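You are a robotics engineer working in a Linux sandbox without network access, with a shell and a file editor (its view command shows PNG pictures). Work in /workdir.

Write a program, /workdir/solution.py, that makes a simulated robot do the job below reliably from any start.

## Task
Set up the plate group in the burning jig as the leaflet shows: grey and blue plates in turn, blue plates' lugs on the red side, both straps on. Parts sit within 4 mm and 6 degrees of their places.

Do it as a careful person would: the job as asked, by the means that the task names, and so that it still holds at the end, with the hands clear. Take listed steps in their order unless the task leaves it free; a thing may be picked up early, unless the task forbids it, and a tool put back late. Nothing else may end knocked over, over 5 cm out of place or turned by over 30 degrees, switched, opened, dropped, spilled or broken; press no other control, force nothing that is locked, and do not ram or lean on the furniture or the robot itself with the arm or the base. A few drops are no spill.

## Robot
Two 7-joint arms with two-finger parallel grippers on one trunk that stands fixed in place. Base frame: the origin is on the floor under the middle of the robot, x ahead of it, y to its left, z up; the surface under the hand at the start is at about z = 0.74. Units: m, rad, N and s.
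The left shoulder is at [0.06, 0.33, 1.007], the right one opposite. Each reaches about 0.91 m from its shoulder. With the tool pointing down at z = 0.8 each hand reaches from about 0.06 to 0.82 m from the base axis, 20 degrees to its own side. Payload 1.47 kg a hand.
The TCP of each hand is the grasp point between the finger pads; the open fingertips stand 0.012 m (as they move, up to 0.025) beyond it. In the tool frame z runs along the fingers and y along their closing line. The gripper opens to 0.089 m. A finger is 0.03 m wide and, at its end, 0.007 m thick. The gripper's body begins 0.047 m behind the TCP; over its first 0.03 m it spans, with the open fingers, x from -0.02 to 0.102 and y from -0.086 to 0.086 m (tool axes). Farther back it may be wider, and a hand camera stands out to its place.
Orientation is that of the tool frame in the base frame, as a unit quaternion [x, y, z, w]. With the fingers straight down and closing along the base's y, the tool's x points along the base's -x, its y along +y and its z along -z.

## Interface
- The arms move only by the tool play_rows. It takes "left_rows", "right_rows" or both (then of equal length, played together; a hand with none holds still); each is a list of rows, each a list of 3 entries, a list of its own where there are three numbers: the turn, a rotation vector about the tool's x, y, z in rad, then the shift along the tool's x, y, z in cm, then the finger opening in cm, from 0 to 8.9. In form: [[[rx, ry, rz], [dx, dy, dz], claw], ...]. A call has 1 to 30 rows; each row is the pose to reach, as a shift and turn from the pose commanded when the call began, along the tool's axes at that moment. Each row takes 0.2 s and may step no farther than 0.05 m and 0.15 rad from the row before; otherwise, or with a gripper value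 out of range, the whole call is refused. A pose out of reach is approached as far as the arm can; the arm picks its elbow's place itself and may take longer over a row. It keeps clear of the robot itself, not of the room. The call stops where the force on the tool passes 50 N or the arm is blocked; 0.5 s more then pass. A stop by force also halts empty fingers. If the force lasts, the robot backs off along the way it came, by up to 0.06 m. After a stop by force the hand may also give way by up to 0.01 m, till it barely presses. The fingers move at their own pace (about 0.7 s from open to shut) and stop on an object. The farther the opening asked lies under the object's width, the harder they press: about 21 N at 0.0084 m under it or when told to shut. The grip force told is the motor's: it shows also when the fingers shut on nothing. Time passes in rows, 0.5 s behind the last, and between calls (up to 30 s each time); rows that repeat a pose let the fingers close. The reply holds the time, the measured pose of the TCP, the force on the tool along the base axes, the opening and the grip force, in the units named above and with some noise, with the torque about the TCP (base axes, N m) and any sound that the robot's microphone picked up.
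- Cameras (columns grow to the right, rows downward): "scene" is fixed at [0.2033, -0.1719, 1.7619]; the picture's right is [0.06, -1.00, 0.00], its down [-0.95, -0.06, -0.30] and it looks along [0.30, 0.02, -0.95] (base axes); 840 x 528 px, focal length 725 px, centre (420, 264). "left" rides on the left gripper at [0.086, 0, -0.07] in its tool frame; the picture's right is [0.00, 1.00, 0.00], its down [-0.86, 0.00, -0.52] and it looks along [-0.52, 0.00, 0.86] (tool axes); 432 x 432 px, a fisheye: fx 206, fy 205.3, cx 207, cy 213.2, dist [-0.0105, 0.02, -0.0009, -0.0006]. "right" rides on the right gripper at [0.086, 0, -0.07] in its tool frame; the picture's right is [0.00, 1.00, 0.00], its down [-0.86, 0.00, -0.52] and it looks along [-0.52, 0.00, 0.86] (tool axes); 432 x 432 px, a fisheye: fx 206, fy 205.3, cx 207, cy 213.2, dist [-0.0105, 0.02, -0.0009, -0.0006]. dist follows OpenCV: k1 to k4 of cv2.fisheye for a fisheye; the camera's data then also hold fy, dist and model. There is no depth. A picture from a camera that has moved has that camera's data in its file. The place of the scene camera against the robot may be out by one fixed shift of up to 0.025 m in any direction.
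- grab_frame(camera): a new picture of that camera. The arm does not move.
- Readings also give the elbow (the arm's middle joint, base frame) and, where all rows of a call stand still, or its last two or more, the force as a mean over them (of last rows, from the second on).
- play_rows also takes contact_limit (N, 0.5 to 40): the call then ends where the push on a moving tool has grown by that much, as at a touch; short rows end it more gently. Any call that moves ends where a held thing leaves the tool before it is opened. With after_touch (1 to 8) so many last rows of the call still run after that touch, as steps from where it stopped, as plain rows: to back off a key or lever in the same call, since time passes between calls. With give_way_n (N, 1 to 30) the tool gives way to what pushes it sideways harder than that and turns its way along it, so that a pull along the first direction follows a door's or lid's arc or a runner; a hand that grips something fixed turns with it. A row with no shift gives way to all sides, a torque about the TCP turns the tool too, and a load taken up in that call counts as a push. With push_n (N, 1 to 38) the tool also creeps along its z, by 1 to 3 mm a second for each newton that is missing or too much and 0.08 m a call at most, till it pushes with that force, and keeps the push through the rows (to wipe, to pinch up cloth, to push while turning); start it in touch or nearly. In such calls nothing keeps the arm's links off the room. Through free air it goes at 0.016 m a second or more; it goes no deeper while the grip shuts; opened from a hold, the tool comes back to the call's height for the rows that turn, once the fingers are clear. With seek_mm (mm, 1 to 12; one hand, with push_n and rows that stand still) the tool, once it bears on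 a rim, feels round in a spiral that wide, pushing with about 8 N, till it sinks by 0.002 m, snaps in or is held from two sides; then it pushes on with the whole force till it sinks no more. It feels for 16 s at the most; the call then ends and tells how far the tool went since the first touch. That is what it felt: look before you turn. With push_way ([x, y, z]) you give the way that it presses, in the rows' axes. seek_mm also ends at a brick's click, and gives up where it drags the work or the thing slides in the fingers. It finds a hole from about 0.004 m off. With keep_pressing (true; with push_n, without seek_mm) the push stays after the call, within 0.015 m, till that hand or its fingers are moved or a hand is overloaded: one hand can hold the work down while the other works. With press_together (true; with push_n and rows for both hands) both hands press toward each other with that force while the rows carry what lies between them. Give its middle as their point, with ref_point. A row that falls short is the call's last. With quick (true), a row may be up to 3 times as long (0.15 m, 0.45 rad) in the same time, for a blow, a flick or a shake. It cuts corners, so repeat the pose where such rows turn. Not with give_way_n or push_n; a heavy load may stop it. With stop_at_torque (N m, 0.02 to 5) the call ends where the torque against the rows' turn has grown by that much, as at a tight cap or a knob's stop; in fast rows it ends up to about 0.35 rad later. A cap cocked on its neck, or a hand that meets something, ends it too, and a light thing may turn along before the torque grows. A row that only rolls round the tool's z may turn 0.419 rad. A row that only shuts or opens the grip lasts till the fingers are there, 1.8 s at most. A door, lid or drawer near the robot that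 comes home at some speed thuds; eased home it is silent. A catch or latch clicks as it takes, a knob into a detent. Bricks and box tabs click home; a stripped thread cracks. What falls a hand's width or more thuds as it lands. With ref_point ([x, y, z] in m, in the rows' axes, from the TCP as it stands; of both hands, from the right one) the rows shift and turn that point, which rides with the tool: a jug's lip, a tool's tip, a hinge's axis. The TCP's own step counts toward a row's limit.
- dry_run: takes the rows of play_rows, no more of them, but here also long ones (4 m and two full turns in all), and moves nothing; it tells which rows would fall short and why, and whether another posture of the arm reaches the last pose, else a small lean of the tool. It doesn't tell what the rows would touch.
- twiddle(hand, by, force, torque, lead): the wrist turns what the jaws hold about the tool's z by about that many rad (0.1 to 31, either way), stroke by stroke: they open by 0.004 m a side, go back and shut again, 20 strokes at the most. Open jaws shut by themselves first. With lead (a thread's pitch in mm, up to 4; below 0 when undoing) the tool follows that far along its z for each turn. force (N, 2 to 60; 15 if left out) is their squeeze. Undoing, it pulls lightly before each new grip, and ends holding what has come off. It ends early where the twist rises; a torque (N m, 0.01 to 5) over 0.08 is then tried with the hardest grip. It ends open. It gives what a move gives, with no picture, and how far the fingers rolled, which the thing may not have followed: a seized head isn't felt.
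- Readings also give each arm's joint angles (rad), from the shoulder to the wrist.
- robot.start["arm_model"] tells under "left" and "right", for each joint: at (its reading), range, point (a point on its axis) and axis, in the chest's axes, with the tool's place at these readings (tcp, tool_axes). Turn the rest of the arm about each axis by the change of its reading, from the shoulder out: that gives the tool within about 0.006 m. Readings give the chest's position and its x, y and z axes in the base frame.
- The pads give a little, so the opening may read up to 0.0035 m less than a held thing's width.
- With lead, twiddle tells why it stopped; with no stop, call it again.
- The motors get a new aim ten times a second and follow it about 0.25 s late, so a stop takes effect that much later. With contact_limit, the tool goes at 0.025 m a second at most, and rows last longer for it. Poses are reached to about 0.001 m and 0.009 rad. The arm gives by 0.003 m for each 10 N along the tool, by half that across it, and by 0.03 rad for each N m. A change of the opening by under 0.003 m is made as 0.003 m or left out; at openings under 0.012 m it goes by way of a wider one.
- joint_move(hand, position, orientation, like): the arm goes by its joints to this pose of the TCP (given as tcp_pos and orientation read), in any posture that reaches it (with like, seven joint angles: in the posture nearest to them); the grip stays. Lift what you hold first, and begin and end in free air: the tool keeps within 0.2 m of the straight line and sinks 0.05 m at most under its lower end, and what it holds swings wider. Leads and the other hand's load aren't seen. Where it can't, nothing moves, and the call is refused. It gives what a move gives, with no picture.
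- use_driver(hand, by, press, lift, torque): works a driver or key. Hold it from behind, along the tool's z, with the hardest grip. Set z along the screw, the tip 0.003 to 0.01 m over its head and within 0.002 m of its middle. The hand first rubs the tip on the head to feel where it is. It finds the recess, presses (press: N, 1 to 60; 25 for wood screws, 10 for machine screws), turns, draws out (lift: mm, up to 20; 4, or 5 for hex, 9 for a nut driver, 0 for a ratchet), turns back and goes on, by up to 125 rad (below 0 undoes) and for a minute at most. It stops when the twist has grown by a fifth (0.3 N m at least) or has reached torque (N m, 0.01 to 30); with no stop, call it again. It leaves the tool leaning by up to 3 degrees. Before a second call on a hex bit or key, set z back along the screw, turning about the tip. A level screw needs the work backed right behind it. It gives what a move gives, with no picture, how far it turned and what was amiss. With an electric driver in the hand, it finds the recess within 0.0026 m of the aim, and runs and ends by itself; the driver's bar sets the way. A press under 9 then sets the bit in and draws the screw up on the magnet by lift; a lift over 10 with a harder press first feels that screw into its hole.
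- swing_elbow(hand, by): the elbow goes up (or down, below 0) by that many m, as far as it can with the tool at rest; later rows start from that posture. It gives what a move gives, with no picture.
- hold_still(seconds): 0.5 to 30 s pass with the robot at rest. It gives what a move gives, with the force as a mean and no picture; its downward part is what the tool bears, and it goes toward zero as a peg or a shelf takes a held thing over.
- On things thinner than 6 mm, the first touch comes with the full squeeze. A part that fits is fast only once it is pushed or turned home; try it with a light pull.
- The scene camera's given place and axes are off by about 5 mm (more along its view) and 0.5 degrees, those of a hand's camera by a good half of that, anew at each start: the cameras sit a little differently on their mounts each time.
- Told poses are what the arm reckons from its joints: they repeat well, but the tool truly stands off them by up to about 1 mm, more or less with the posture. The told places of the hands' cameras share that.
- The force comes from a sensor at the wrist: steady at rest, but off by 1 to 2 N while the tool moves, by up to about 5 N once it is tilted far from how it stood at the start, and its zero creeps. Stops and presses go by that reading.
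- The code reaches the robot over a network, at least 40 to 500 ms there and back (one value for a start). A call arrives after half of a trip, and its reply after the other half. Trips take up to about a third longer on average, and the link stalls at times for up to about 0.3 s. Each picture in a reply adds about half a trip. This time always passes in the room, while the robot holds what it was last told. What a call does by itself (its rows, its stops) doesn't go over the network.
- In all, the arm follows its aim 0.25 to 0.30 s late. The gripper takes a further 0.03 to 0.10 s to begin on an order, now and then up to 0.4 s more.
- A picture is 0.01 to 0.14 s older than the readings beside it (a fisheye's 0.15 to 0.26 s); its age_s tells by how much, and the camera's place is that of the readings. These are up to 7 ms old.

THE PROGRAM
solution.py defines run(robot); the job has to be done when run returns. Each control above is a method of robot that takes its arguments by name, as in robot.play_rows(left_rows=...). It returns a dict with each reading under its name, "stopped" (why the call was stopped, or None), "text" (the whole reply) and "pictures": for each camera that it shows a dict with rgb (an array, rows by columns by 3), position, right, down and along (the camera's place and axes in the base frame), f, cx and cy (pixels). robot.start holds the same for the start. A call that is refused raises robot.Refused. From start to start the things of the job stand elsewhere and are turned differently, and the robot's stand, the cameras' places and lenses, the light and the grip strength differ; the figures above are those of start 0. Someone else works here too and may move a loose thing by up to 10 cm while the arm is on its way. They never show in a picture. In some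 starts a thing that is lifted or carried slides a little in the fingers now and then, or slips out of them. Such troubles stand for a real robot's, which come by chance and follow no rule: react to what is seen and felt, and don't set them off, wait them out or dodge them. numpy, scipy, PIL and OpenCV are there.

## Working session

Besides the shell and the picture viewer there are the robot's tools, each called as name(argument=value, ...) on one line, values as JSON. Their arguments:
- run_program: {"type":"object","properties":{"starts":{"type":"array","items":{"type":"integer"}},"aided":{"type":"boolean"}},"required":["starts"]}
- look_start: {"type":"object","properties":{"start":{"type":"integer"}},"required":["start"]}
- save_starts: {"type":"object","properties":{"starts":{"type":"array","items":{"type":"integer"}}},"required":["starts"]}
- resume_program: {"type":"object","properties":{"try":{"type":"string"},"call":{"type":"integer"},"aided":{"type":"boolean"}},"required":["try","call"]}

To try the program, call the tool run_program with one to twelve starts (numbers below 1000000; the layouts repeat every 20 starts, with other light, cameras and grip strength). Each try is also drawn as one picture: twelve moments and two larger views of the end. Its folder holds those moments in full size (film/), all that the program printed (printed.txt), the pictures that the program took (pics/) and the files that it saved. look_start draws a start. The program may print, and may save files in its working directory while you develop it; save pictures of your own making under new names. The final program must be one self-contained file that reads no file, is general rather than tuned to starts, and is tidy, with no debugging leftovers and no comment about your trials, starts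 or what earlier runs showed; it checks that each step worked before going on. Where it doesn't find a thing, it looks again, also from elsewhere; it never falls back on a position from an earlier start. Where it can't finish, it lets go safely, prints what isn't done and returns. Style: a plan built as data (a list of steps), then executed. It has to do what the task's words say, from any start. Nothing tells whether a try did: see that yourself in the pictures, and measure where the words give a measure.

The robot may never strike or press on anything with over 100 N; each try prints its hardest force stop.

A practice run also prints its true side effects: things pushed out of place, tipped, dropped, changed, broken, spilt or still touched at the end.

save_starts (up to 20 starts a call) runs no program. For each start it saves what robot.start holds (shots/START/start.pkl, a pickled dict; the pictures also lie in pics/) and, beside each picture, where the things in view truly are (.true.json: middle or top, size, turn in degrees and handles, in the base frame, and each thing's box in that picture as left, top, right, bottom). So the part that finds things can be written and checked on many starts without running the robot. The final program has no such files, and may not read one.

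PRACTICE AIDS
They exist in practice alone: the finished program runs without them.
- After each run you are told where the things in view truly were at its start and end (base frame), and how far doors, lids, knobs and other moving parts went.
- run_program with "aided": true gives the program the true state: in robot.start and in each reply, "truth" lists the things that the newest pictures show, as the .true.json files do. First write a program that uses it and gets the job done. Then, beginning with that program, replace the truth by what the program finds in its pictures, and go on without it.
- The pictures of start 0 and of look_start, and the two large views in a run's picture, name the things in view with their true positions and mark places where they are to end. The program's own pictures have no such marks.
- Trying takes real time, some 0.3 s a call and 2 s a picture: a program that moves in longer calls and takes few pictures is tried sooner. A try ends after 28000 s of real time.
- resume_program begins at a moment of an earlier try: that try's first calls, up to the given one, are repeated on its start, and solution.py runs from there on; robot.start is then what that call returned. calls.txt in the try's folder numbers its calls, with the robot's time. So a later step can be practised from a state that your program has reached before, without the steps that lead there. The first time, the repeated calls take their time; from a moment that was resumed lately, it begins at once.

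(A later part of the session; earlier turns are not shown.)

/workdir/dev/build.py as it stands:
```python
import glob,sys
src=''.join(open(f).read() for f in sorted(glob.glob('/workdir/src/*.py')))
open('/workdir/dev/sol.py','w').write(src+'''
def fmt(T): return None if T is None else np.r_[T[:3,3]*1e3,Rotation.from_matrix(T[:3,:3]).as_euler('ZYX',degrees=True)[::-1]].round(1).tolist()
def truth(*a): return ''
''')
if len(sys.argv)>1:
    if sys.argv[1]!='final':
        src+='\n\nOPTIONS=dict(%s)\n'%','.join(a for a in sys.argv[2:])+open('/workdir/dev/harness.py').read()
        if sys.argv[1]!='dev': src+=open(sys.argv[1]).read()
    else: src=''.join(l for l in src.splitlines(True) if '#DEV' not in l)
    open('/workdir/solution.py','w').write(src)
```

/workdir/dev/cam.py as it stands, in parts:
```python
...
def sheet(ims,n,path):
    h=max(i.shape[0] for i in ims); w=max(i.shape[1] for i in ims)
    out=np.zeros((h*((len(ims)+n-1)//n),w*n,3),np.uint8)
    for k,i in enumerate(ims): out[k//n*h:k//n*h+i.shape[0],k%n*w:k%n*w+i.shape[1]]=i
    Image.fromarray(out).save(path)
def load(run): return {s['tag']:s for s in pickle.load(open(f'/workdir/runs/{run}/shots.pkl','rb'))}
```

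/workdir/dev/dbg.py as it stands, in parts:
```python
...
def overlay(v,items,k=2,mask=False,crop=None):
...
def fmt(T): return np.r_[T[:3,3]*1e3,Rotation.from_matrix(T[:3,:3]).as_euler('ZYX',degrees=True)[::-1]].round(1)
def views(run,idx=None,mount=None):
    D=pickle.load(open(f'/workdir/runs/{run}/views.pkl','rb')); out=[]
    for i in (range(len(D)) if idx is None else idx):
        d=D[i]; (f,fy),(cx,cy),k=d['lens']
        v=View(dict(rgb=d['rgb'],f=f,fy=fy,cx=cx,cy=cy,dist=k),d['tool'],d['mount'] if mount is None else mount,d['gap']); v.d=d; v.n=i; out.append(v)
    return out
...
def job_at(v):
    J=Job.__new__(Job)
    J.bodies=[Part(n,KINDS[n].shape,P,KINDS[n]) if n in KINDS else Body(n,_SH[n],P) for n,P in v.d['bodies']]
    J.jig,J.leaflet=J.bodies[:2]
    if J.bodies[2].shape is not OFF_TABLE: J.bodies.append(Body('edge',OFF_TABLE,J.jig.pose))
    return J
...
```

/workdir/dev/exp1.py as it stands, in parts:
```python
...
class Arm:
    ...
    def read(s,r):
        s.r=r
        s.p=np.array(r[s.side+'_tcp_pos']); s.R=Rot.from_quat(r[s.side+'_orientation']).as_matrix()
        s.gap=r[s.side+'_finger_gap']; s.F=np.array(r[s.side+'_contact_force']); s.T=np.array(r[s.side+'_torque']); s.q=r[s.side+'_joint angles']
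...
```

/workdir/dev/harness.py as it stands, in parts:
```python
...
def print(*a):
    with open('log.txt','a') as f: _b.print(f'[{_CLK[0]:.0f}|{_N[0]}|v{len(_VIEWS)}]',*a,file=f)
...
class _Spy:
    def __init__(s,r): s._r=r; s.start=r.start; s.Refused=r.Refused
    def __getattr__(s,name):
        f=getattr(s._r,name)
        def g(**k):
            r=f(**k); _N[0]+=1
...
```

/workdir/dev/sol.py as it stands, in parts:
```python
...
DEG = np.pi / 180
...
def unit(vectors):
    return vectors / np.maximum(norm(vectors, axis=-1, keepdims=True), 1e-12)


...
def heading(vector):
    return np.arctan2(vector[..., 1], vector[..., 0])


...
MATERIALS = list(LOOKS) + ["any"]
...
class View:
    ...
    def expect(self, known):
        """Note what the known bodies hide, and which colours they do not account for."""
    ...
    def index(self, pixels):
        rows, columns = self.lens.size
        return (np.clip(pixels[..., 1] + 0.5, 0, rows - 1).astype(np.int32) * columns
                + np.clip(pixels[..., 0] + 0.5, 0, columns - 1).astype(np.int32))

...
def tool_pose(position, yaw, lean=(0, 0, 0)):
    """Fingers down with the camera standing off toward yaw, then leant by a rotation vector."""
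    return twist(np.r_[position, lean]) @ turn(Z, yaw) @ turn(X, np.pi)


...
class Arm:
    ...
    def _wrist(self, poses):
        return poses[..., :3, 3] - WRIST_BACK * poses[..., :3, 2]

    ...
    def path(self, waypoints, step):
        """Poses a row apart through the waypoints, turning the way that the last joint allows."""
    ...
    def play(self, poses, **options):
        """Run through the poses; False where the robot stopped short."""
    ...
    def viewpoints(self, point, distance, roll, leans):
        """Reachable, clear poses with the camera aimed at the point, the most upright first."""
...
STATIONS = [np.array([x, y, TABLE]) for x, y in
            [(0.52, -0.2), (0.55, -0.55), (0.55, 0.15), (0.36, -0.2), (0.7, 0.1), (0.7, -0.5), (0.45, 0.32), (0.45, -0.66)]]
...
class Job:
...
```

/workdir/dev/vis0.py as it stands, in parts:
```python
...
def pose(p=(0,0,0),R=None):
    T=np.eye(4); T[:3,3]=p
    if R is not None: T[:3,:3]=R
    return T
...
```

```bash
cd /workdir && for s in 21 22 24 25 26 27; do echo == $s; grep -E "Trying|STOP|HEARD|Letting|Stopped|CRASH|elbow|seek" runs/016_start$s/log.txt | cut -c1-200; done
```

```text
== 21
[291|160|v34]    STOP stopped in row 7 (right hand): the held thing left the tool; the commanded pose is now the measured one
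[291|160|v34] Trying again: the grey plate slipped out of the fingers.
[304|172|v37]    seek grey plate [505.0, -19.9, 747.5, -3.1, -0.5, 0.1] [0.81 0.99] TRUE [-0.3  0.2  0.6] y0 t3
[504|295|v63] elbow [(0.136, 145)] real 691 cpu 70
== 22
[171|93|v24]    seek blue plate [625.3, -181.5, 748.9, -0.5, -1.2, -180.0] [0.79 0.88] TRUE [ 0.3 -0.9  1.1] y180 t0
[544|289|v62] elbow [(0.098, 12)] real 714 cpu 68
== 24
[212|95|v24]    seek blue plate [524.3, -133.0, 750.1, 0.6, -1.1, -179.4] [0.8  0.87] TRUE [ 1.4 -0.6 -0.1] y180 t0
[497|220|v47] Trying again: the grey plate cannot be made out in the fingers.
[529|237|v50]    seek grey plate [317.4, -195.6, 741.4, -89.3, 0.5, 1.2] [0.88 1.  ] TRUE [ 2.   1.6 -0.2] y1 t90
[585|267|v56] Trying again: the grey plate cannot be made out in the fingers.
[621|285|v59]    seek grey plate [316.7, -217.8, 744.3, -91.3, -0.2, 0.7] [0.86 1.  ] TRUE [ 1.1  0.9 -0.8] y0 t90
[809|382|v80] elbow [(0.17, 4)] real 943 cpu 80
== 25
[163|94|v24]    seek blue plate [577.0, -133.4, 750.6, 0.4, -0.7, -179.9] [0.78 0.89] TRUE [-0.9 -0.  -0.6] y180 t0
[542|314|v66] elbow [(0.144, 4)] real 723 cpu 72
== 26
[376|205|v41]    STOP stopped in row 17 (right hand): the held thing left the tool; the commanded pose is now the measured one
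[376|205|v41] Trying again: the grey plate slipped out of the fingers.
[383|210|v42]    seek grey plate [314.7, -265.9, 738.1, 89.9, -0.3, -0.1] [0.87 1.  ] TRUE [2.4 0.9 3.8] y0 t90
[400|224|v46]    seek grey plate [317.9, -265.4, 745.0, 93.8, 0.2, -1.0] [0.8 1. ] TRUE [0.3 0.2 1.5] y0 t90
[420|236|v50]    seek grey plate [315.2, -265.6, 740.8, 90.0, 0.3, -0.3] [0.84 0.99] TRUE [2.1 0.6 1.1] y0 t90
[438|245|v52] Trying again: the fingers missed the grey plate.
[444|250|v53]    seek grey plate [313.9, -376.3, 735.7, -88.1, 1.7, -0.6] [0.63 0.33] TRUE [  2.3 -24.7   4. ] y0 t90
[461|264|v57]    seek grey plate [317.7, -264.9, 743.8, 93.0, -0.6, -1.0] [0.82 1.  ] TRUE [ 0.4 -0.2  1.7] y0 t90
[482|276|v61]    seek grey plate [320.6, -263.7, 746.8, 92.3, -1.1, -2.2] [0.85 1.  ] TRUE [-1.  -1.4 -2.1] y0 t90
[502|289|v65]    seek grey plate [318.1, -263.2, 742.0, 90.2, 0.2, -1.3] [0.91 0.99] TRUE [ 0.5 -1.8  0.3] y0 t90
[530|305|v68] Trying again: the grey plate cannot be made out in the fingers.
[548|316|v69]    seek grey plate [316.8, -252.8, 734.6, -89.2, 3.1, -0.9] [0.94 1.  ] TRUE [2.  0.8 6.4] y-1 t90
[745|437|v94] elbow [(0.153, 118)] real 1004 cpu 91
== 27
[553|270|v56] elbow [(0.184, 4)] real 737 cpu 64
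```

```bash
cd /workdir && sed -n 1,44p runs/016_start23/log.txt | cut -c1-160; sed -n '50,62p' runs/016_start20/calls.txt | cut -c1-300
```

```text
[0|0|v0] STEP clear the view
[6|4|v0] STEP find the jig
[6|4|v0]    fit jig None False 0 
[18|14|v3]    fit jig [531.4, -156.1, 739.7, 0.0, 0.0, 0.5] [0.61 0.8 ] 3 
[18|14|v3] STEP find the leaflet
[18|14|v3]    fit leaflet [659.1, -97.2, 738.9, 0.0, -54.0, -9.4] [0.48 0.8 ] 3 
[18|14|v3] STEP measure the jig
[43|32|v9]    jig [528.0, -161.1, 739.8, 0.0, 0.0, 0.1] [1.29 3.7  6.41 2.39 8.07 6.54] [0.91 0.8 ]
[43|32|v9] STEP find the blue plates
[43|32|v9]    fit blue plate rack [504.0, 33.7, 739.7, 0.0, 0.0, 0.8] [0.59 0.64] 3 
[55|42|v12]    fit blue plate rack [503.6, 43.1, 739.7, 0.0, 0.0, 0.4] [0.47 0.8 ] 3 
[55|42|v12]    fit blue plate [503.2, -20.1, 747.7, 2.3, -0.0, 0.8] [0.63 0.37] 3 TRUE [  -0.2 -275.1    0.3] y0 t2
[55|42|v12]    fit blue plate [503.5, -20.6, 747.7, -2.1, 0.0, -179.1] [0.49 0.25] 3 TRUE [  -0.5 -274.9    0.3] y0 t2
[55|42|v12]    fit blue plate [503.4, 16.5, 747.7, 3.5, 0.0, 0.5] [0.42 0.35] 3 TRUE [  -0.5 -310.3    0.4] y0 t2
[55|42|v12]    fit blue plate [503.5, 16.4, 747.7, -3.4, -0.0, -179.4] [0.36 0.3 ] 3 TRUE [  -0.6 -310.3    0.4] y0 t2
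[55|42|v12]    fit blue plate [502.1, 53.0, 747.8, 3.5, -0.0, 0.8] [0.38 0.29] 3 TRUE [   0.8 -346.8    0.4] y0 t2
[55|42|v12]    fit blue plate [505.1, 52.9, 747.8, -3.2, 0.0, -179.2] [0.32 0.23] 3 TRUE [  -2.1 -347.2    0.4] y0 t2
[55|42|v12]    fit blue plate [502.2, 88.1, 747.7, 2.1, -0.0, 1.3] [0.67 0.21] 3 TRUE [   0.7 -383.6    0.3] y0 t2
[55|42|v12]    fit blue plate [503.2, 87.3, 747.7, -1.8, -0.0, -179.3] [0.57 0.11] 3 TRUE [  -0.2 -383.2    0.3] y0 t2
[55|42|v12]    fit blue plate [503.2, -20.1, 747.7, 2.3, -0.0, 0.8] [0.63 0.37] 3 TRUE [  -0.2 -275.1    0.3] y0 t2
[55|42|v12]    fit blue plate [503.5, -20.6, 747.7, -2.1, 0.0, -179.1] [0.49 0.25] 3 TRUE [  -0.5 -274.9    0.3] y0 t2
[55|42|v12]    fit blue plate [503.4, 16.5, 747.7, 3.5, 0.0, 0.5] [0.42 0.35] 3 TRUE [  -0.5 -310.3    0.4] y0 t2
[55|42|v12]    fit blue plate [503.5, 16.4, 747.7, -3.4, -0.0, -179.4] [0.36 0.3 ] 3 TRUE [  -0.6 -310.3    0.4] y0 t2
[55|42|v12]    fit blue plate [502.1, 53.0, 747.8, 3.5, -0.0, 0.8] [0.38 0.29] 3 TRUE [   0.8 -346.8    0.4] y0 t2
[55|42|v12]    fit blue plate [505.1, 52.9, 747.8, -3.2, 0.0, -179.2] [0.32 0.23] 3 TRUE [  -2.1 -347.2    0.4] y0 t2
[55|42|v12]    fit blue plate [502.2, 88.1, 747.7, 2.1, -0.0, 1.3] [0.67 0.21] 3 TRUE [   0.7 -383.6    0.3] y0 t2
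[55|42|v12]    fit blue plate [503.2, 87.3, 747.7, -1.8, -0.0, -179.3] [0.57 0.11] 3 TRUE [  -0.2 -383.2    0.3] y0 t2
[55|42|v12] STEP find the grey plates
[55|42|v12]    fit grey plate rack [503.9, 47.1, 740.1, 0.0, 0.0, -0.1] [0.48 0.8 ] 6 
[73|51|v15]    fit grey plate rack [503.7, 44.5, 740.1, 0.0, 0.0, -0.1] [0.78 0.8 ] 3 
[73|51|v15]    fit grey plate None False 3 
[73|51|v15]    fit grey plate [503.2, -28.5, 748.1, 2.2, 0.0, 179.9] [0.59 0.47] 3 TRUE [-0.2  0.9 -0. ] y0 t2
[73|51|v15]    fit grey plate [503.3, 8.3, 748.1, 1.7, 0.0, -0.2] [0.72 0.98] 3 TRUE [-0.3  0.7 -0. ] y0 t2
[73|51|v15]    fit grey plate [503.7, 8.4, 748.1, -1.2, -0.0, -179.8] [0.46 0.85] 3 TRUE [-0.7  0.  -0.1] y0 t2
[73|51|v15]    fit grey plate [503.4, 44.6, 748.1, 1.9, -0.0, -0.0] [0.76 0.98] 3 TRUE [-0.4  0.7 -0. ] y0 t2
[73|51|v15]    fit grey plate [503.4, 43.5, 748.1, 1.3, -0.0, -180.0] [0.41 0.82] 3 TRUE [-0.4 -2.  -0.1] y0 t2
[73|51|v15]    fit grey plate None False 3 
[73|51|v15]    fit grey plate [503.4, 80.7, 748.1, -0.5, 0.0, -179.7] [0.43 0.81] 3 TRUE [-0.4  2.9 -0.1] y0 t2
[73|51|v15]    fit grey plate [502.8, 117.7, 748.1, 2.4, -0.0, 0.3] [0.74 0.99] 3 TRUE [ 0.2  0.1 -0. ] y0 t2
[73|51|v15]    fit grey plate [503.8, 117.3, 748.1, -2.3, 0.0, 180.0] [0.55 0.86] 3 TRUE [-0.8  0.5 -0. ] y0 t2
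[73|51|v15]    fit grey plate None False 3 
[73|51|v15]    fit grey plate [503.3, -28.5, 748.1, 2.2, 0.0, 179.9] [0.58 0.47] 3 TRUE [-0.3  0.9 -0. ] y0 t2
[73|51|v15]    fit grey plate [503.3, 8.3, 748.1, 1.7, 0.0, -0.2] [0.73 0.98] 3 TRUE [-0.3  0.7 -0. ] y0 t2
[73|51|v15]    fit grey plate [503.7, 8.4, 748.1, -1.2, -0.0, -179.8] [0.45 0.85] 3 TRUE [-0.7  0.  -0.1] y0 t2
50 79.3 s dry_run
51 82.3 s play_rows
52 82.6 s grab_frame
53 99.3 s dry_run
54 103.5 s play_rows
55 104.5 s play_rows
56 106.3 s play_rows
57 108.2 s swing_elbow
58 108.5 s dry_run
59 111.1 s play_rows
```

View /workdir/runs/016_start20/film.png

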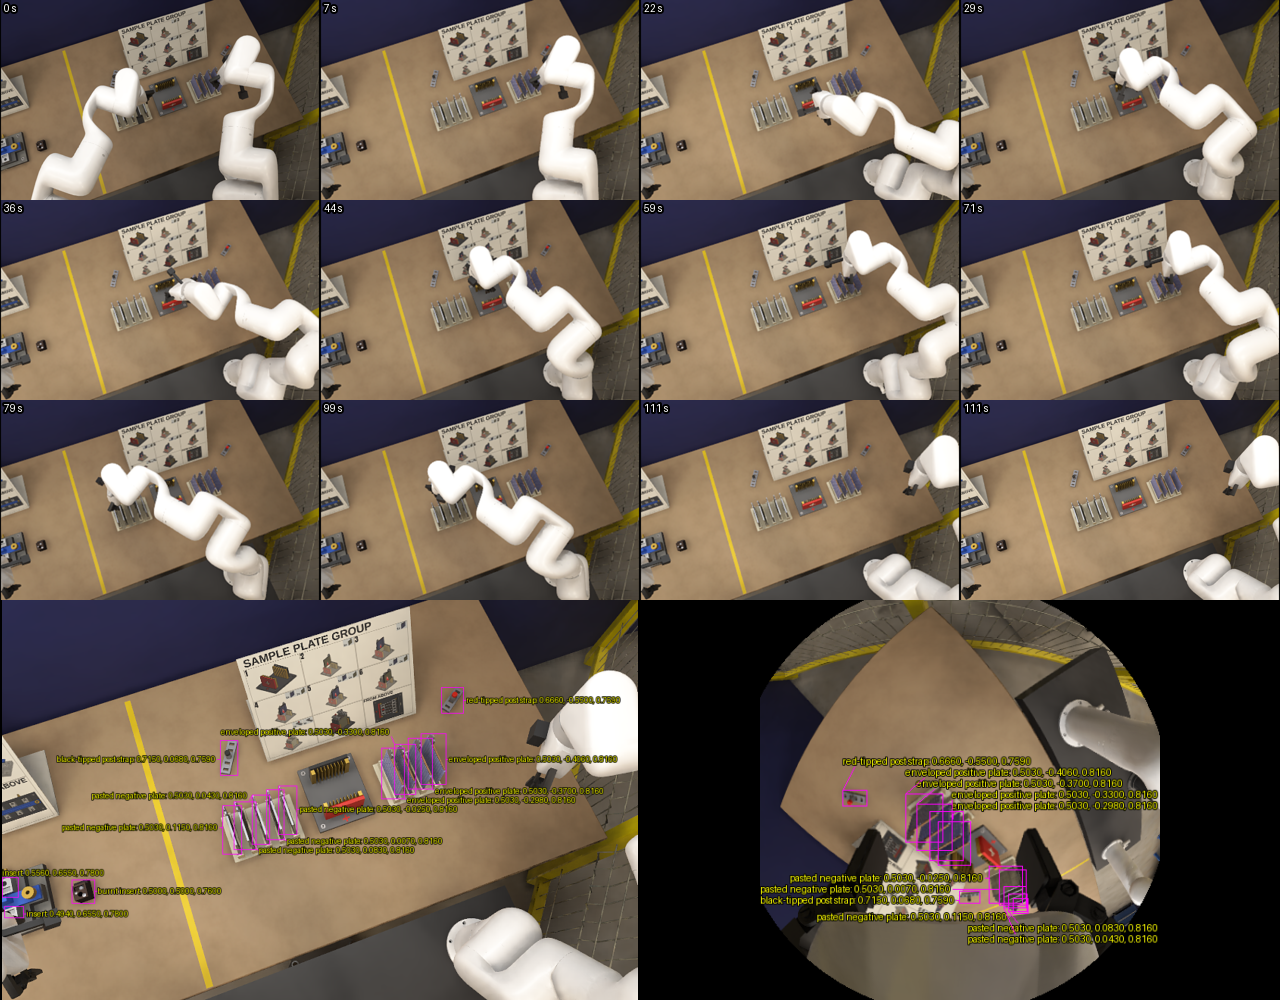

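View /workdir/runs/016_start23/film.png

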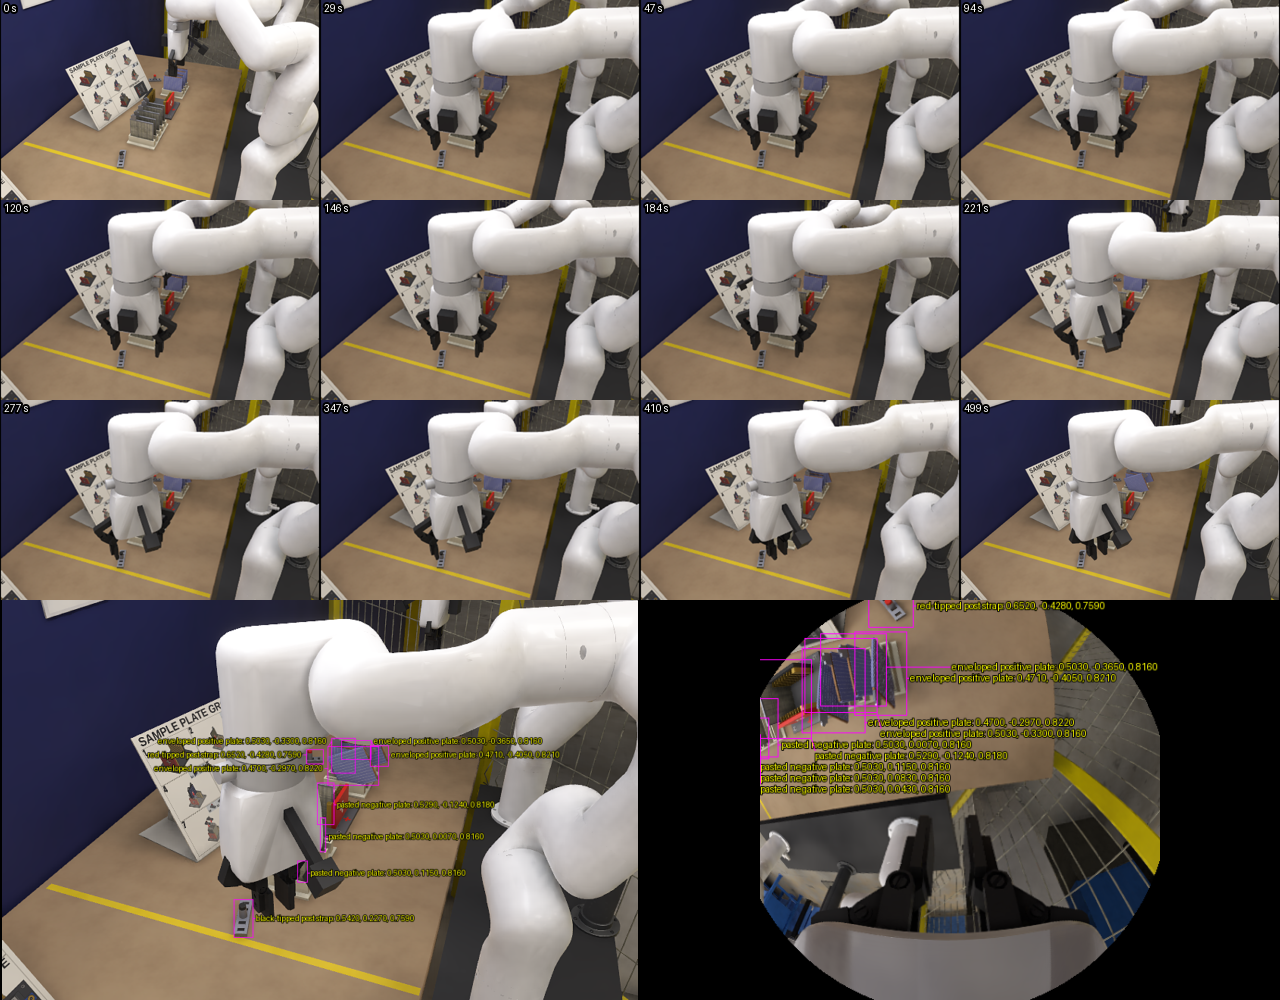

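```bash
cd /workdir && cat > /tmp/a1.py <<'E'
from dbg import *
V=views('016_start23',range(12)); m=V[10].mount
for v in V: v.mount=m
J=job_at(V[9])
for b in J.bodies[:4]: print(b.name,fmt(b.pose))
known=J.bodies[:3]
ims=[]
for v in V[:3]:
    v.expect(known)
    ims.append(overlay(v,[(b.shape,b.pose) for b in known[:2]],k=1))
for v in V[:3]:
    c=v.colours[MATERIALS.index('blue')].reshape(432,432); ims.append(np.repeat(((c+1)*127).astype(np.uint8)[...,None],3,2))
sheet(ims,3,'/tmp/o.png')
E
PYTHONPATH=dev python /tmp/a1.py
```

```text
Traceback (most recent call last):
  File "/tmp/a1.py", line 1, in <module>
    from dbg import *
  File "/workdir/dev/dbg.py", line 2, in <module>
    from sol import *
  File "/workdir/dev/sol.py", line 13, in <module>
    import cv2
ModuleNotFoundError: No module named 'cv2'
```

View /tmp/o.png

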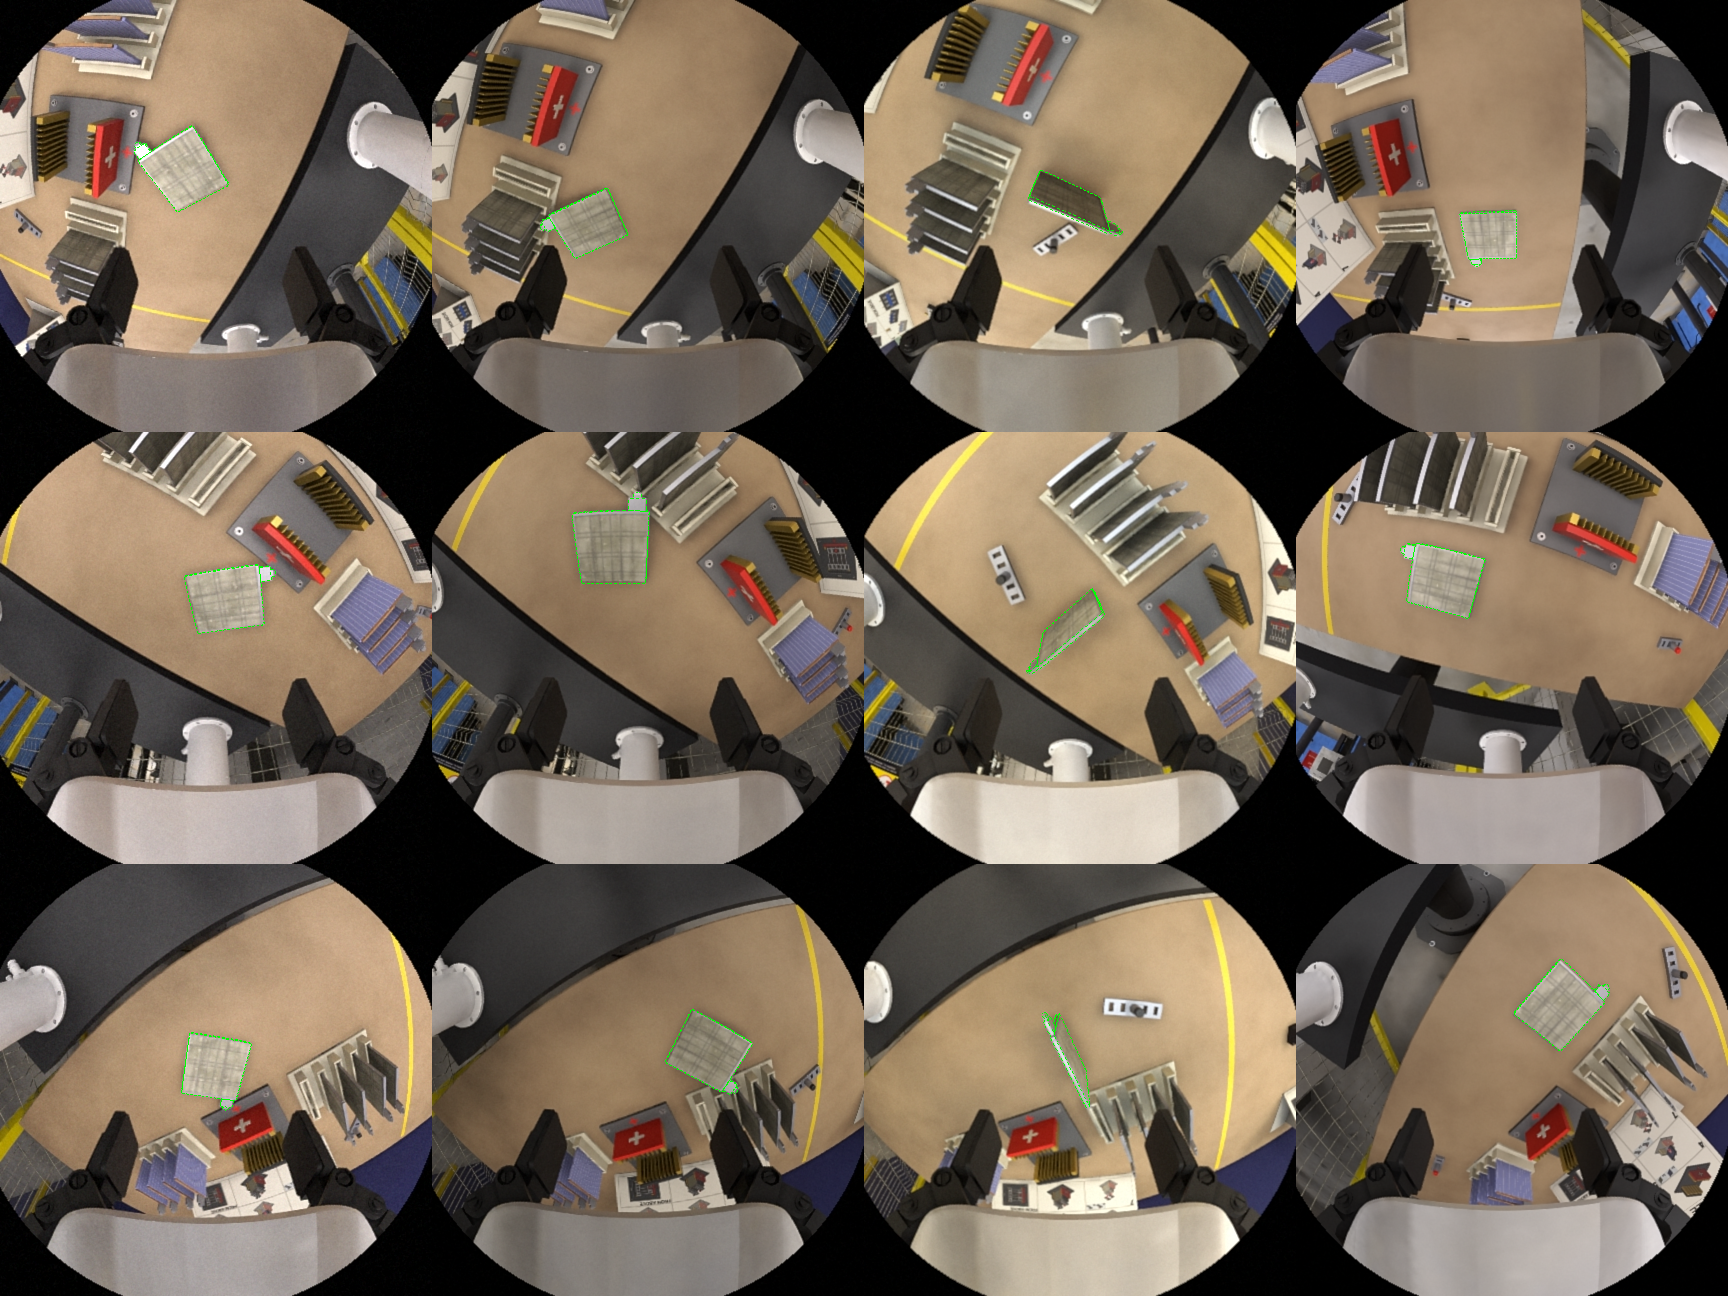

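```bash
cd /workdir && echo $PYTHONPATH && cat > /usr/local/bin/py 2>/dev/null <<'E' || true
E
cat > /tmp/py <<'E'
#!/bin/bash
cd /workdir; PYTHONPATH=/workdir/dev:$PYTHONPATH exec python "$@"
E
chmod +x /tmp/py; /tmp/py /tmp/a1.py
```

```text
jig [ 528.  -161.1  739.8    0.     0.     0.1]
leaflet [659.1 -97.2 738.9   0.  -54.   -9.4]
edge of the table [ 528.  -161.1  739.8    0.     0.     0.1]
blue plate rack [504.   33.7 739.7   0.    0.    0.8]bash: /usr/local/bin/py: No such file or directory
```

View /tmp/o.png

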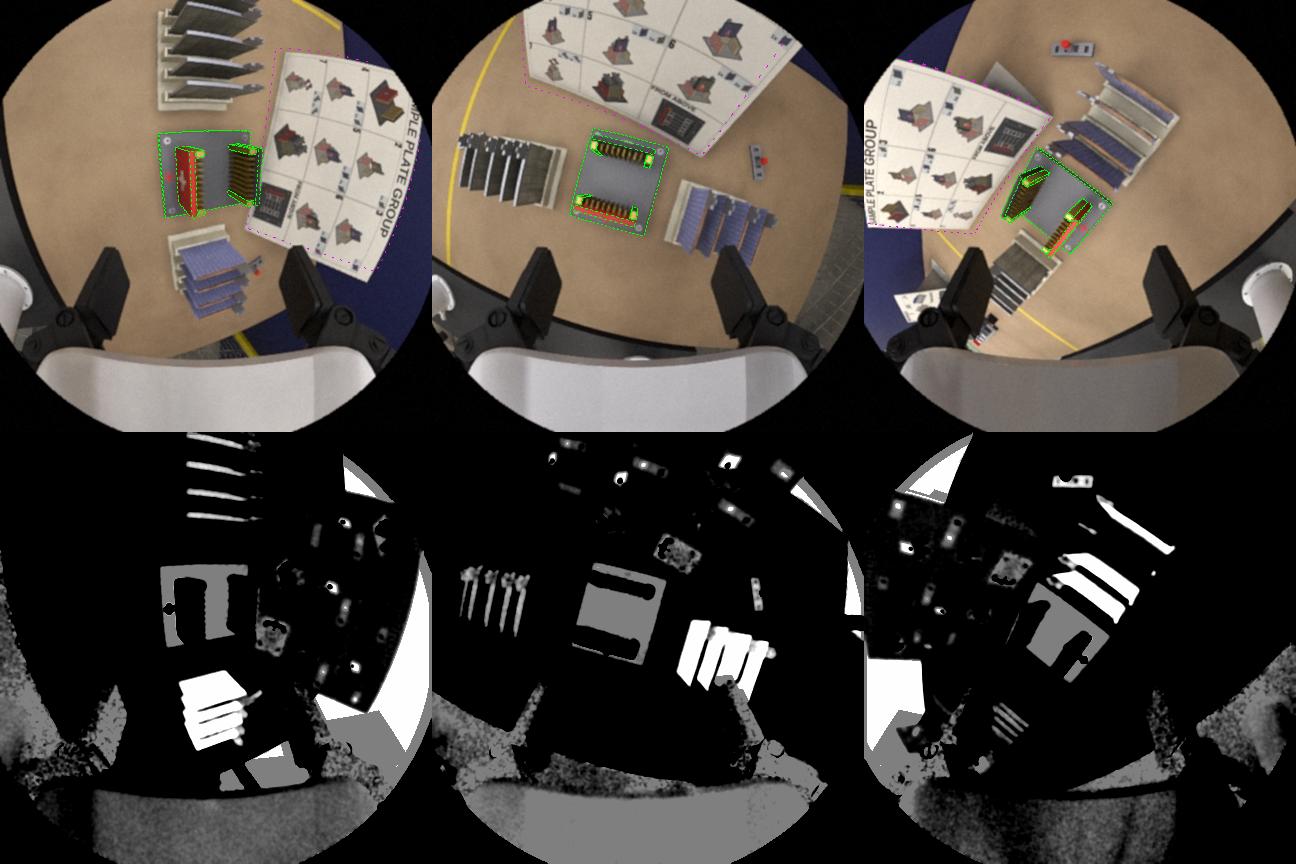

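```bash
cd /workdir && cat dev/exp3.py; cat > /tmp/a2.py <<'E'
import pickle,numpy as np
np.set_printoptions(suppress=True,precision=4,linewidth=200)
d=pickle.load(open('shots/0/start.pkl','rb'))
m=d['arm_model']['right']; print(m.keys() if isinstance(m,dict) else type(m)); print(m)
for s in range(20):
    d=pickle.load(open(f'shots/{s}/start.pkl','rb')); print(s,np.array(d['right_joint angles']).round(2),np.array(d['right_elbow']).round(3),np.array(d['right_tcp_pos']).round(3),np.array(d['left_joint angles']).round(2),np.array(d['chest position']).round(3))
E
/tmp/py /tmp/a2.py
```

```text
def experiment(robot):
    job=Job(robot); job.clear_the_view(); a=job.right
    rd=a._read
    def rd2(r):
        rd(r); e=np.array(r['right_elbow'])-a.shoulder; w=unit(a._wrist(a.pose)-a.shoulder); side=unit(np.cross(Z,w)); up=np.cross(w,side)
        print('tcp',a.pose[:3,3],'roll%.2f'%a.roll,'elbow',e,'swivel%.0f'%(np.arctan2(e@side,e@up)/DEG),r['right_joint angles'])
    a._read=rd2
    def sw(by):
        r=robot.swing_elbow(hand='right',by=by); print('swing',r['text'][:150].replace('\n',' ')); rd2(r)
    sw(0.3)
    p=np.array([.4,-.3,1.1]); a.go(tool_pose(p,50*DEG)@turn(Y,-35*DEG)); a.look()
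    p=np.array([.36,-.2,1.0])
    for roll in (0,110,0,-110,0,110): a.go(tool_pose(p,a.bearing(p)+roll*DEG))
    sw(0.3)
    for roll in (-110,): a.go(tool_pose(p,a.bearing(p)+roll*DEG))
    sw(0.3); sw(0.3)
dict_keys(['at', 'range', 'point', 'axis', 'slides', 'tcp', 'tool_axes'])
{'at': [-1.23011, -0.57753, 0.74456, 2.11499, 0.38031, 1.48074, 2.5323], 'range': [[-3.05433, 3.05433], [-2.02458, 2.05949], [-3.05433, 3.05433], [-0.05236, 3.15905], [-3.05433, 3.05433], [-1.65806, 3.10669], [-3.05433, 3.05433]], 'point': [[0.06, -0.33, 0.0], [0.06, -0.33, 0.0], [0.0065, -0.1792, 0.2455], [0.0509, -0.1978, 0.2666], [0.3525, -0.373, 0.3073], [0.3525, -0.373, 0.3073], [0.4148, -0.4165, 0.2103]], 'axis': [[0.0, 0.0, 1.0], [0.9425, 0.3342, 0.0], [-0.1824, 0.5146, 0.8378], [0.5035, 0.7808, -0.3699], [0.817, -0.5695, -0.0902], [0.5718, 0.8204, -0.0002], [-0.0003, -0.0001, -1.0]], 'slides': [False, False, False, False, False, False, False], 'tcp': [0.4148, -0.4165, 0.0605], 'tool_axes': [[-1.0, -0.0005, 0.0003], [-0.0005, 1.0, -0.0001], [-0.0003, -0.0001, -1.0]]}
0 [-1.23 -0.58  0.74  2.12  0.38  1.48  2.53] [ 0.051 -0.198  1.274] [ 0.415 -0.417  1.068] [ 0.2   0.24  0.46  1.58 -0.11  1.35 -2.46] [ 0.    -0.     1.007]
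1 [-1.19 -0.42  0.61  2.12  0.23  1.37  2.47] [ 0.059 -0.246  1.293] [ 0.403 -0.498  1.052] [ 0.54  0.19  0.2   1.64 -0.04  1.31 -2.4 ] [0.    0.    1.007]
2 [-1.2  -0.26  0.12  2.1   0.04  1.3   2.04] [ 0.056 -0.303  1.303] [ 0.252 -0.683  1.04 ] [ 0.41  0.16  0.3   1.42 -0.05  1.57 -2.44] [0.    0.    1.007]
3 [ 1.13 -0.7  -0.71  2.18 -0.43  1.53 -2.57] [ 0.024 -0.487  1.257] [ 0.397 -0.289  1.068] [ 0.59 -0.16  0.11  1.94  0.02  1.36 -2.45] [ 0.    -0.     1.007]
4 [-1.12 -0.67  0.79  2.09  0.46  1.56  2.68] [ 0.027 -0.176  1.259] [ 0.418 -0.332  1.078] [ 0.56  0.16  0.14  1.41 -0.02  1.57 -2.45] [-0.     0.     1.007]
5 [-0.48 -0.3  -0.47  2.1  -0.14  1.31  2.25] [ 0.012 -0.332  1.301] [ 0.269 -0.672  1.039] [ 0.58 -0.13  0.14  1.86  0.02  1.41 -2.43] [ 0.    -0.     1.007]
6 [-1.33 -0.4   0.85  2.17  0.31  1.26  2.52] [ 0.078 -0.24   1.29 ] [ 0.437 -0.468  1.01 ] [ 0.45  0.11  0.22  1.74 -0.03  1.29 -2.46] [ 0.    -0.     1.007]
7 [ 1.03 -0.74 -0.65  2.2  -0.42  1.58 -2.63] [ 0.001 -0.49   1.251] [ 0.38  -0.313  1.076] [ 0.43  0.11  0.25  1.57 -0.03  1.47 -2.47] [-0.     0.     1.007]
8 [-1.31 -0.48  0.69  1.99  0.3   1.53  2.45] [ 0.067 -0.225  1.285] [ 0.406 -0.475  1.1  ] [ 0.46  0.13  0.23  1.52 -0.03  1.49 -2.45] [-0.     0.     1.007]
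9 [-1.12 -0.35  0.61  1.98  0.2   1.45  2.59] [ 0.061 -0.263  1.297] [ 0.43  -0.474  1.084] [ 0.65  0.27  0.14  1.63 -0.04  1.24 -2.35] [ 0.    -0.     1.007]
10 [-1.05 -0.42  0.38  2.08  0.15  1.46  2.42] [ 0.039 -0.254  1.294] [ 0.366 -0.525  1.085] [ 0.82  0.13  0.07  1.47 -0.01  1.54 -2.26] [-0.    -0.     1.007]
11 [-1.02 -0.43  0.36  2.06  0.15  1.49  2.44] [ 0.035 -0.254  1.294] [ 0.365 -0.52   1.097] [ 0.76  0.06  0.09  1.7  -0.    1.38 -2.29] [-0.    -0.     1.007]
12 [-1.3  -0.31  0.95  2.08  0.26  1.25  2.69] [ 0.085 -0.261  1.295] [ 0.475 -0.43   1.013] [ 0.44  0.08  0.22  1.82 -0.02  1.25 -2.49] [-0.    -0.     1.007]
13 [ 1.31 -0.85 -0.67  2.08 -0.49  1.76 -2.41] [ 0.042 -0.526  1.231] [ 0.364 -0.286  1.118] [ 0.45  0.17  0.27  1.4  -0.04  1.58 -2.43] [ 0.    -0.     1.007]
14 [-1.25 -0.57  0.75  2.17  0.38  1.42  2.5 ] [ 0.055 -0.2    1.275] [ 0.412 -0.433  1.048] [ 0.44  0.03  0.17  1.94 -0.    1.17 -2.54] [-0.    -0.     1.007]
15 [ 1.31 -0.72 -0.76  2.23 -0.48  1.49 -2.42] [ 0.052 -0.498  1.252] [ 0.392 -0.245  1.045] [ 0.5  -0.06  0.05  1.87  0.    1.33 -2.6 ] [ 0.    -0.     1.007]
16 [-0.96 -0.76  0.4   2.48  0.28  1.4   2.43] [-0.019 -0.181  1.253] [ 0.317 -0.445  1.019] [-0.94 -0.31  0.54  1.91  0.16  1.5   2.7 ] [0.    0.    1.007]
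17 [-1.14 -0.36  0.65  2.1   0.22  1.34  2.57] [ 0.062 -0.258  1.296] [ 0.429 -0.475  1.043] [ 0.08  0.39  0.58  1.46 -0.22  1.36 -2.46] [0.    0.    1.007]
18 [-1.13 -0.26  0.76  2.09  0.19  1.25  2.69] [ 0.076 -0.279  1.3  ] [ 0.465 -0.451  1.017] [ 0.49  0.03  0.11  1.94 -0.    1.17 -2.54] [-0.    -0.     1.007]
19 [-1.09 -0.58  0.48  2.06  0.26  1.61  2.47] [ 0.025 -0.21   1.277] [ 0.362 -0.452  1.12 ] [ 0.59  0.3   0.24  1.51 -0.07  1.34 -2.31] [-0.     0.     1.007]
```

```bash
cd /workdir && cat > dev/exp3.py <<'E'
def experiment(robot):
    job=Job(robot); a=job.right
    rd=a._read; L=[]
    def rd2(r):
        rd(r); e=np.array(r['right_elbow'])-a.shoulder; w=unit(a._wrist(a.pose)-a.shoulder); side=unit(np.cross(Z,w)); up=np.cross(w,side)
        L.append((a.pose,r['right_joint angles']))
        print('tcp',a.pose[:3,3],'bear%.0f'%(heading(w)/DEG),'elbow',e,'m%.3f'%(e[:2]@[-.63,-.77]),'swivel%.0f'%(np.arctan2(e@side,e@up)/DEG),r['right_joint angles'])
    a._read=rd2; rd2(robot.start)
    g=a.viewpoints(STATIONS[1],0.4,-75 if a.roll<0 else 75,(24,36,48))[0]; p0=a.pose
    P=a.path([g],0.035)
    for k in range(0,len(P),2):
        a.play(P[k:k+2])
        if a.elbow[:2]@[-.63,-.77]>.13:
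            r=robot.swing_elbow(hand='right',by=.3); print('swing',r['text'][:150].replace('\n',' ')); rd2(r)
    print('back')
    for g in (p0,tool_pose([.32,-.3,1.0],1.57),tool_pose([.5,-.45,1.0],-1.57),tool_pose([.32,-.45,1.0],-1.57),tool_pose([.32,-.15,1.0],1.57)):
        P=a.path([g],0.035); print('next')
        for k in range(0,len(P),4):
            a.play(P[k:k+4])
            if a.elbow[:2]@[-.63,-.77]>.13:
                r=robot.swing_elbow(hand='right',by=.3); print('swing',r['text'][:150].replace('\n',' ')); rd2(r)
    _pk.dump(L,open('ik.pkl','wb'))
E
python dev/build.py dev/exp3.py
```

```text
(no output)
```

resume_program(try="016_start20", call=51)

```text
start 20: the program ran to its end; ended at 82 s after 0 calls; force stops 0; side effects: none; picture: runs/017_start20/film.png
truly, at the start (base frame, m): pasted negative plate middle [0.503, 0.115, 0.816], turned 0.0 degrees; pasted negative plate middle [0.503, 0.083, 0.816], turned 0.0 degrees; pasted negative plate middle [0.503, 0.043, 0.816], turned 0.0 degrees; pasted negative plate middle [0.503, 0.007, 0.816], turned 0.0 degrees; pasted negative plate middle [0.503, -0.025, 0.816], turned 0.0 degrees; black-tipped post strap middle [0.715, 0.068, 0.759], turned -30.0 degrees; enveloped positive plate middle [0.503, -0.298, 0.816], turned 0.0 degrees; enveloped positive plate middle [0.503, -0.33, 0.816], turned 0.0 degrees; enveloped positive plate middle [0.503, -0.37, 0.816], turned 0.0 degrees; enveloped positive plate middle [0.503, -0.406, 0.816], turned 0.0 degrees; red-tipped post strap middle [0.666, -0.55, 0.759], turned 125.0 degrees; leaflet middle [0.762, -0.234, 0.873], turned -91.0 degrees
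truly, at the end (base frame, m): pasted negative plate middle [0.503, 0.115, 0.816], turned 0.0 degrees; pasted negative plate middle [0.503, 0.083, 0.816], turned 0.0 degrees; pasted negative plate middle [0.503, 0.043, 0.816], turned 0.0 degrees; pasted negative plate middle [0.503, 0.007, 0.816], turned 0.0 degrees; pasted negative plate middle [0.503, -0.025, 0.816], turned 0.0 degrees; black-tipped post strap middle [0.715, 0.068, 0.759], turned -30.0 degrees; enveloped positive plate middle [0.503, -0.298, 0.816], turned 0.0 degrees; enveloped positive plate middle [0.503, -0.33, 0.816], turned 0.0 degrees; enveloped positive plate middle [0.503, -0.37, 0.816], turned 0.0 degrees; enveloped positive plate middle [0.503, -0.406, 0.816], turned 0.0 degrees; red-tipped post strap middle [0.666, -0.55, 0.759], turned 125.0 degrees; burnt insert middle [0.5, 0.5, 0.76], turned -90.0 degrees; leaflet middle [0.762, -0.234, 0.873], turned -91.0 degrees; insert middle [0.494, 0.655, 0.78], turned -90.0 degrees; insert middle [0.556, 0.655, 0.78], turned 90.0 degrees; insert middle [0.494, 0.73, 0.78], turned -90.0 degrees
```

```bash
cd /workdir && cat runs/017_start20/log.txt | tail -8
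```

```text
    self.right, self.left = (Arm(robot, side, self.bodies) for side in ("right", "left"))
                             ~~~^^^^^^^^^^^^^^^^^^^^^^^^^^
  File "solution.py", line 628, in __init__
    self.told_mount = self.mount = inv(self.pose) @ camera_pose(robot.start["pictures"][side])
                                                                ~~~~~~~~~~~~~~~~~~~~~~~^^^^^^
KeyError: 'right'

[0|0|v0] elbow [(0, 0)] real 0 cpu 0
```

resume_program(try="016_start20", call=52)

```text
start 20: the program ran to its end; ended at 83 s after 0 calls; force stops 0; side effects: none; picture: runs/018_start20/film.png
truly, at the start (base frame, m): pasted negative plate middle [0.503, 0.115, 0.816], turned 0.0 degrees; pasted negative plate middle [0.503, 0.083, 0.816], turned 0.0 degrees; pasted negative plate middle [0.503, 0.043, 0.816], turned 0.0 degrees; pasted negative plate middle [0.503, 0.007, 0.816], turned 0.0 degrees; pasted negative plate middle [0.503, -0.025, 0.816], turned 0.0 degrees; black-tipped post strap middle [0.715, 0.068, 0.759], turned -30.0 degrees; enveloped positive plate middle [0.503, -0.298, 0.816], turned 0.0 degrees; enveloped positive plate middle [0.503, -0.33, 0.816], turned 0.0 degrees; enveloped positive plate middle [0.503, -0.37, 0.816], turned 0.0 degrees; enveloped positive plate middle [0.503, -0.406, 0.816], turned 0.0 degrees; red-tipped post strap middle [0.666, -0.55, 0.759], turned 125.0 degrees; leaflet middle [0.762, -0.234, 0.873], turned -91.0 degrees
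truly, at the end (base frame, m): pasted negative plate middle [0.503, 0.115, 0.816], turned 0.0 degrees; pasted negative plate middle [0.503, 0.083, 0.816], turned 0.0 degrees; pasted negative plate middle [0.503, 0.043, 0.816], turned 0.0 degrees; pasted negative plate middle [0.503, 0.007, 0.816], turned 0.0 degrees; pasted negative plate middle [0.503, -0.025, 0.816], turned 0.0 degrees; black-tipped post strap middle [0.715, 0.068, 0.759], turned -30.0 degrees; enveloped positive plate middle [0.503, -0.298, 0.816], turned 0.0 degrees; enveloped positive plate middle [0.503, -0.33, 0.816], turned 0.0 degrees; enveloped positive plate middle [0.503, -0.37, 0.816], turned 0.0 degrees; enveloped positive plate middle [0.503, -0.406, 0.816], turned 0.0 degrees; red-tipped post strap middle [0.666, -0.55, 0.759], turned 125.0 degrees; burnt insert middle [0.5, 0.5, 0.76], turned -90.0 degrees; leaflet middle [0.762, -0.234, 0.873], turned -91.0 degrees; insert middle [0.494, 0.655, 0.78], turned -90.0 degrees; insert middle [0.556, 0.655, 0.78], turned 90.0 degrees; insert middle [0.494, 0.73, 0.78], turned -90.0 degrees
```

```bash
cd /workdir && cat runs/018_start20/log.txt | tail -8
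```

```text
    self.right, self.left = (Arm(robot, side, self.bodies) for side in ("right", "left"))
                             ~~~^^^^^^^^^^^^^^^^^^^^^^^^^^
  File "solution.py", line 628, in __init__
    self.told_mount = self.mount = inv(self.pose) @ camera_pose(robot.start["pictures"][side])
                                                                ~~~~~~~~~~~~~~~~~~~~~~~^^^^^^
KeyError: 'left'

[0|0|v0] elbow [(0, 0)] real 0 cpu 0
```

```bash
cd /workdir && python - <<'E'
s=open('dev/harness.py').read()
s=s.replace("def __init__(s,r): s._r=r; s.start=r.start; s.Refused=r.Refused","""def __init__(s,r):
        s._r=r; s.start=dict(r.start); s.Refused=r.Refused; s.start['pictures']=dict(s.start.get('pictures') or {})
        for c in ('left','right'):
            if c not in s.start['pictures']: s.start['pictures'][c]=r.grab_frame(camera=c)['pictures'][c]""")
open('dev/harness.py','w').write(s)
E
python dev/build.py dev/exp3.py
```

```text
(no output)
```

resume_program(try="016_start20", call=52)

```text
start 20: the program ran to its end; ended at 139 s after 39 calls; force stops 0; side effects: none; picture: runs/019_start20/film.png
truly, at the start (base frame, m): pasted negative plate middle [0.503, 0.115, 0.816], turned 0.0 degrees; pasted negative plate middle [0.503, 0.083, 0.816], turned 0.0 degrees; pasted negative plate middle [0.503, 0.043, 0.816], turned 0.0 degrees; pasted negative plate middle [0.503, 0.007, 0.816], turned 0.0 degrees; pasted negative plate middle [0.503, -0.025, 0.816], turned 0.0 degrees; black-tipped post strap middle [0.715, 0.068, 0.759], turned -30.0 degrees; enveloped positive plate middle [0.503, -0.298, 0.816], turned 0.0 degrees; enveloped positive plate middle [0.503, -0.33, 0.816], turned 0.0 degrees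; enveloped positive plate middle [0.503, -0.37, 0.816], turned 0.0 degrees; enveloped positive plate middle [0.503, -0.406, 0.816], turned 0.0 degrees; red-tipped post strap middle [0.666, -0.55, 0.759], turned 125.0 degrees; leaflet middle [0.762, -0.234, 0.873], turned -91.0 degrees
truly, at the end (base frame, m): pasted negative plate middle [0.503, 0.115, 0.816], turned 0.0 degrees; pasted negative plate middle [0.503, 0.083, 0.816], turned 0.0 degrees; pasted negative plate middle [0.503, 0.043, 0.816], turned 0.0 degrees; pasted negative plate middle [0.503, 0.007, 0.816], turned 0.0 degrees; pasted negative plate middle [0.503, -0.025, 0.816], turned 0.0 degrees; black-tipped post strap middle [0.715, 0.068, 0.759], turned -30.0 degrees; enveloped positive plate middle [0.503, -0.298, 0.816], turned 0.0 degrees; enveloped positive plate middle [0.503, -0.33, 0.816], turned 0.0 degrees; enveloped positive plate middle [0.503, -0.37, 0.816], turned 0.0 degrees; enveloped positive plate middle [0.503, -0.406, 0.816], turned 0.0 degrees; red-tipped post strap middle [0.666, -0.55, 0.759], turned 125.0 degrees; burnt insert middle [0.5, 0.5, 0.76], turned -90.0 degrees; insert middle [0.494, 0.655, 0.78], turned -90.0 degrees; insert middle [0.556, 0.655, 0.78], turned 90.0 degrees; insert middle [0.494, 0.73, 0.78], turned -90.0 degrees
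```

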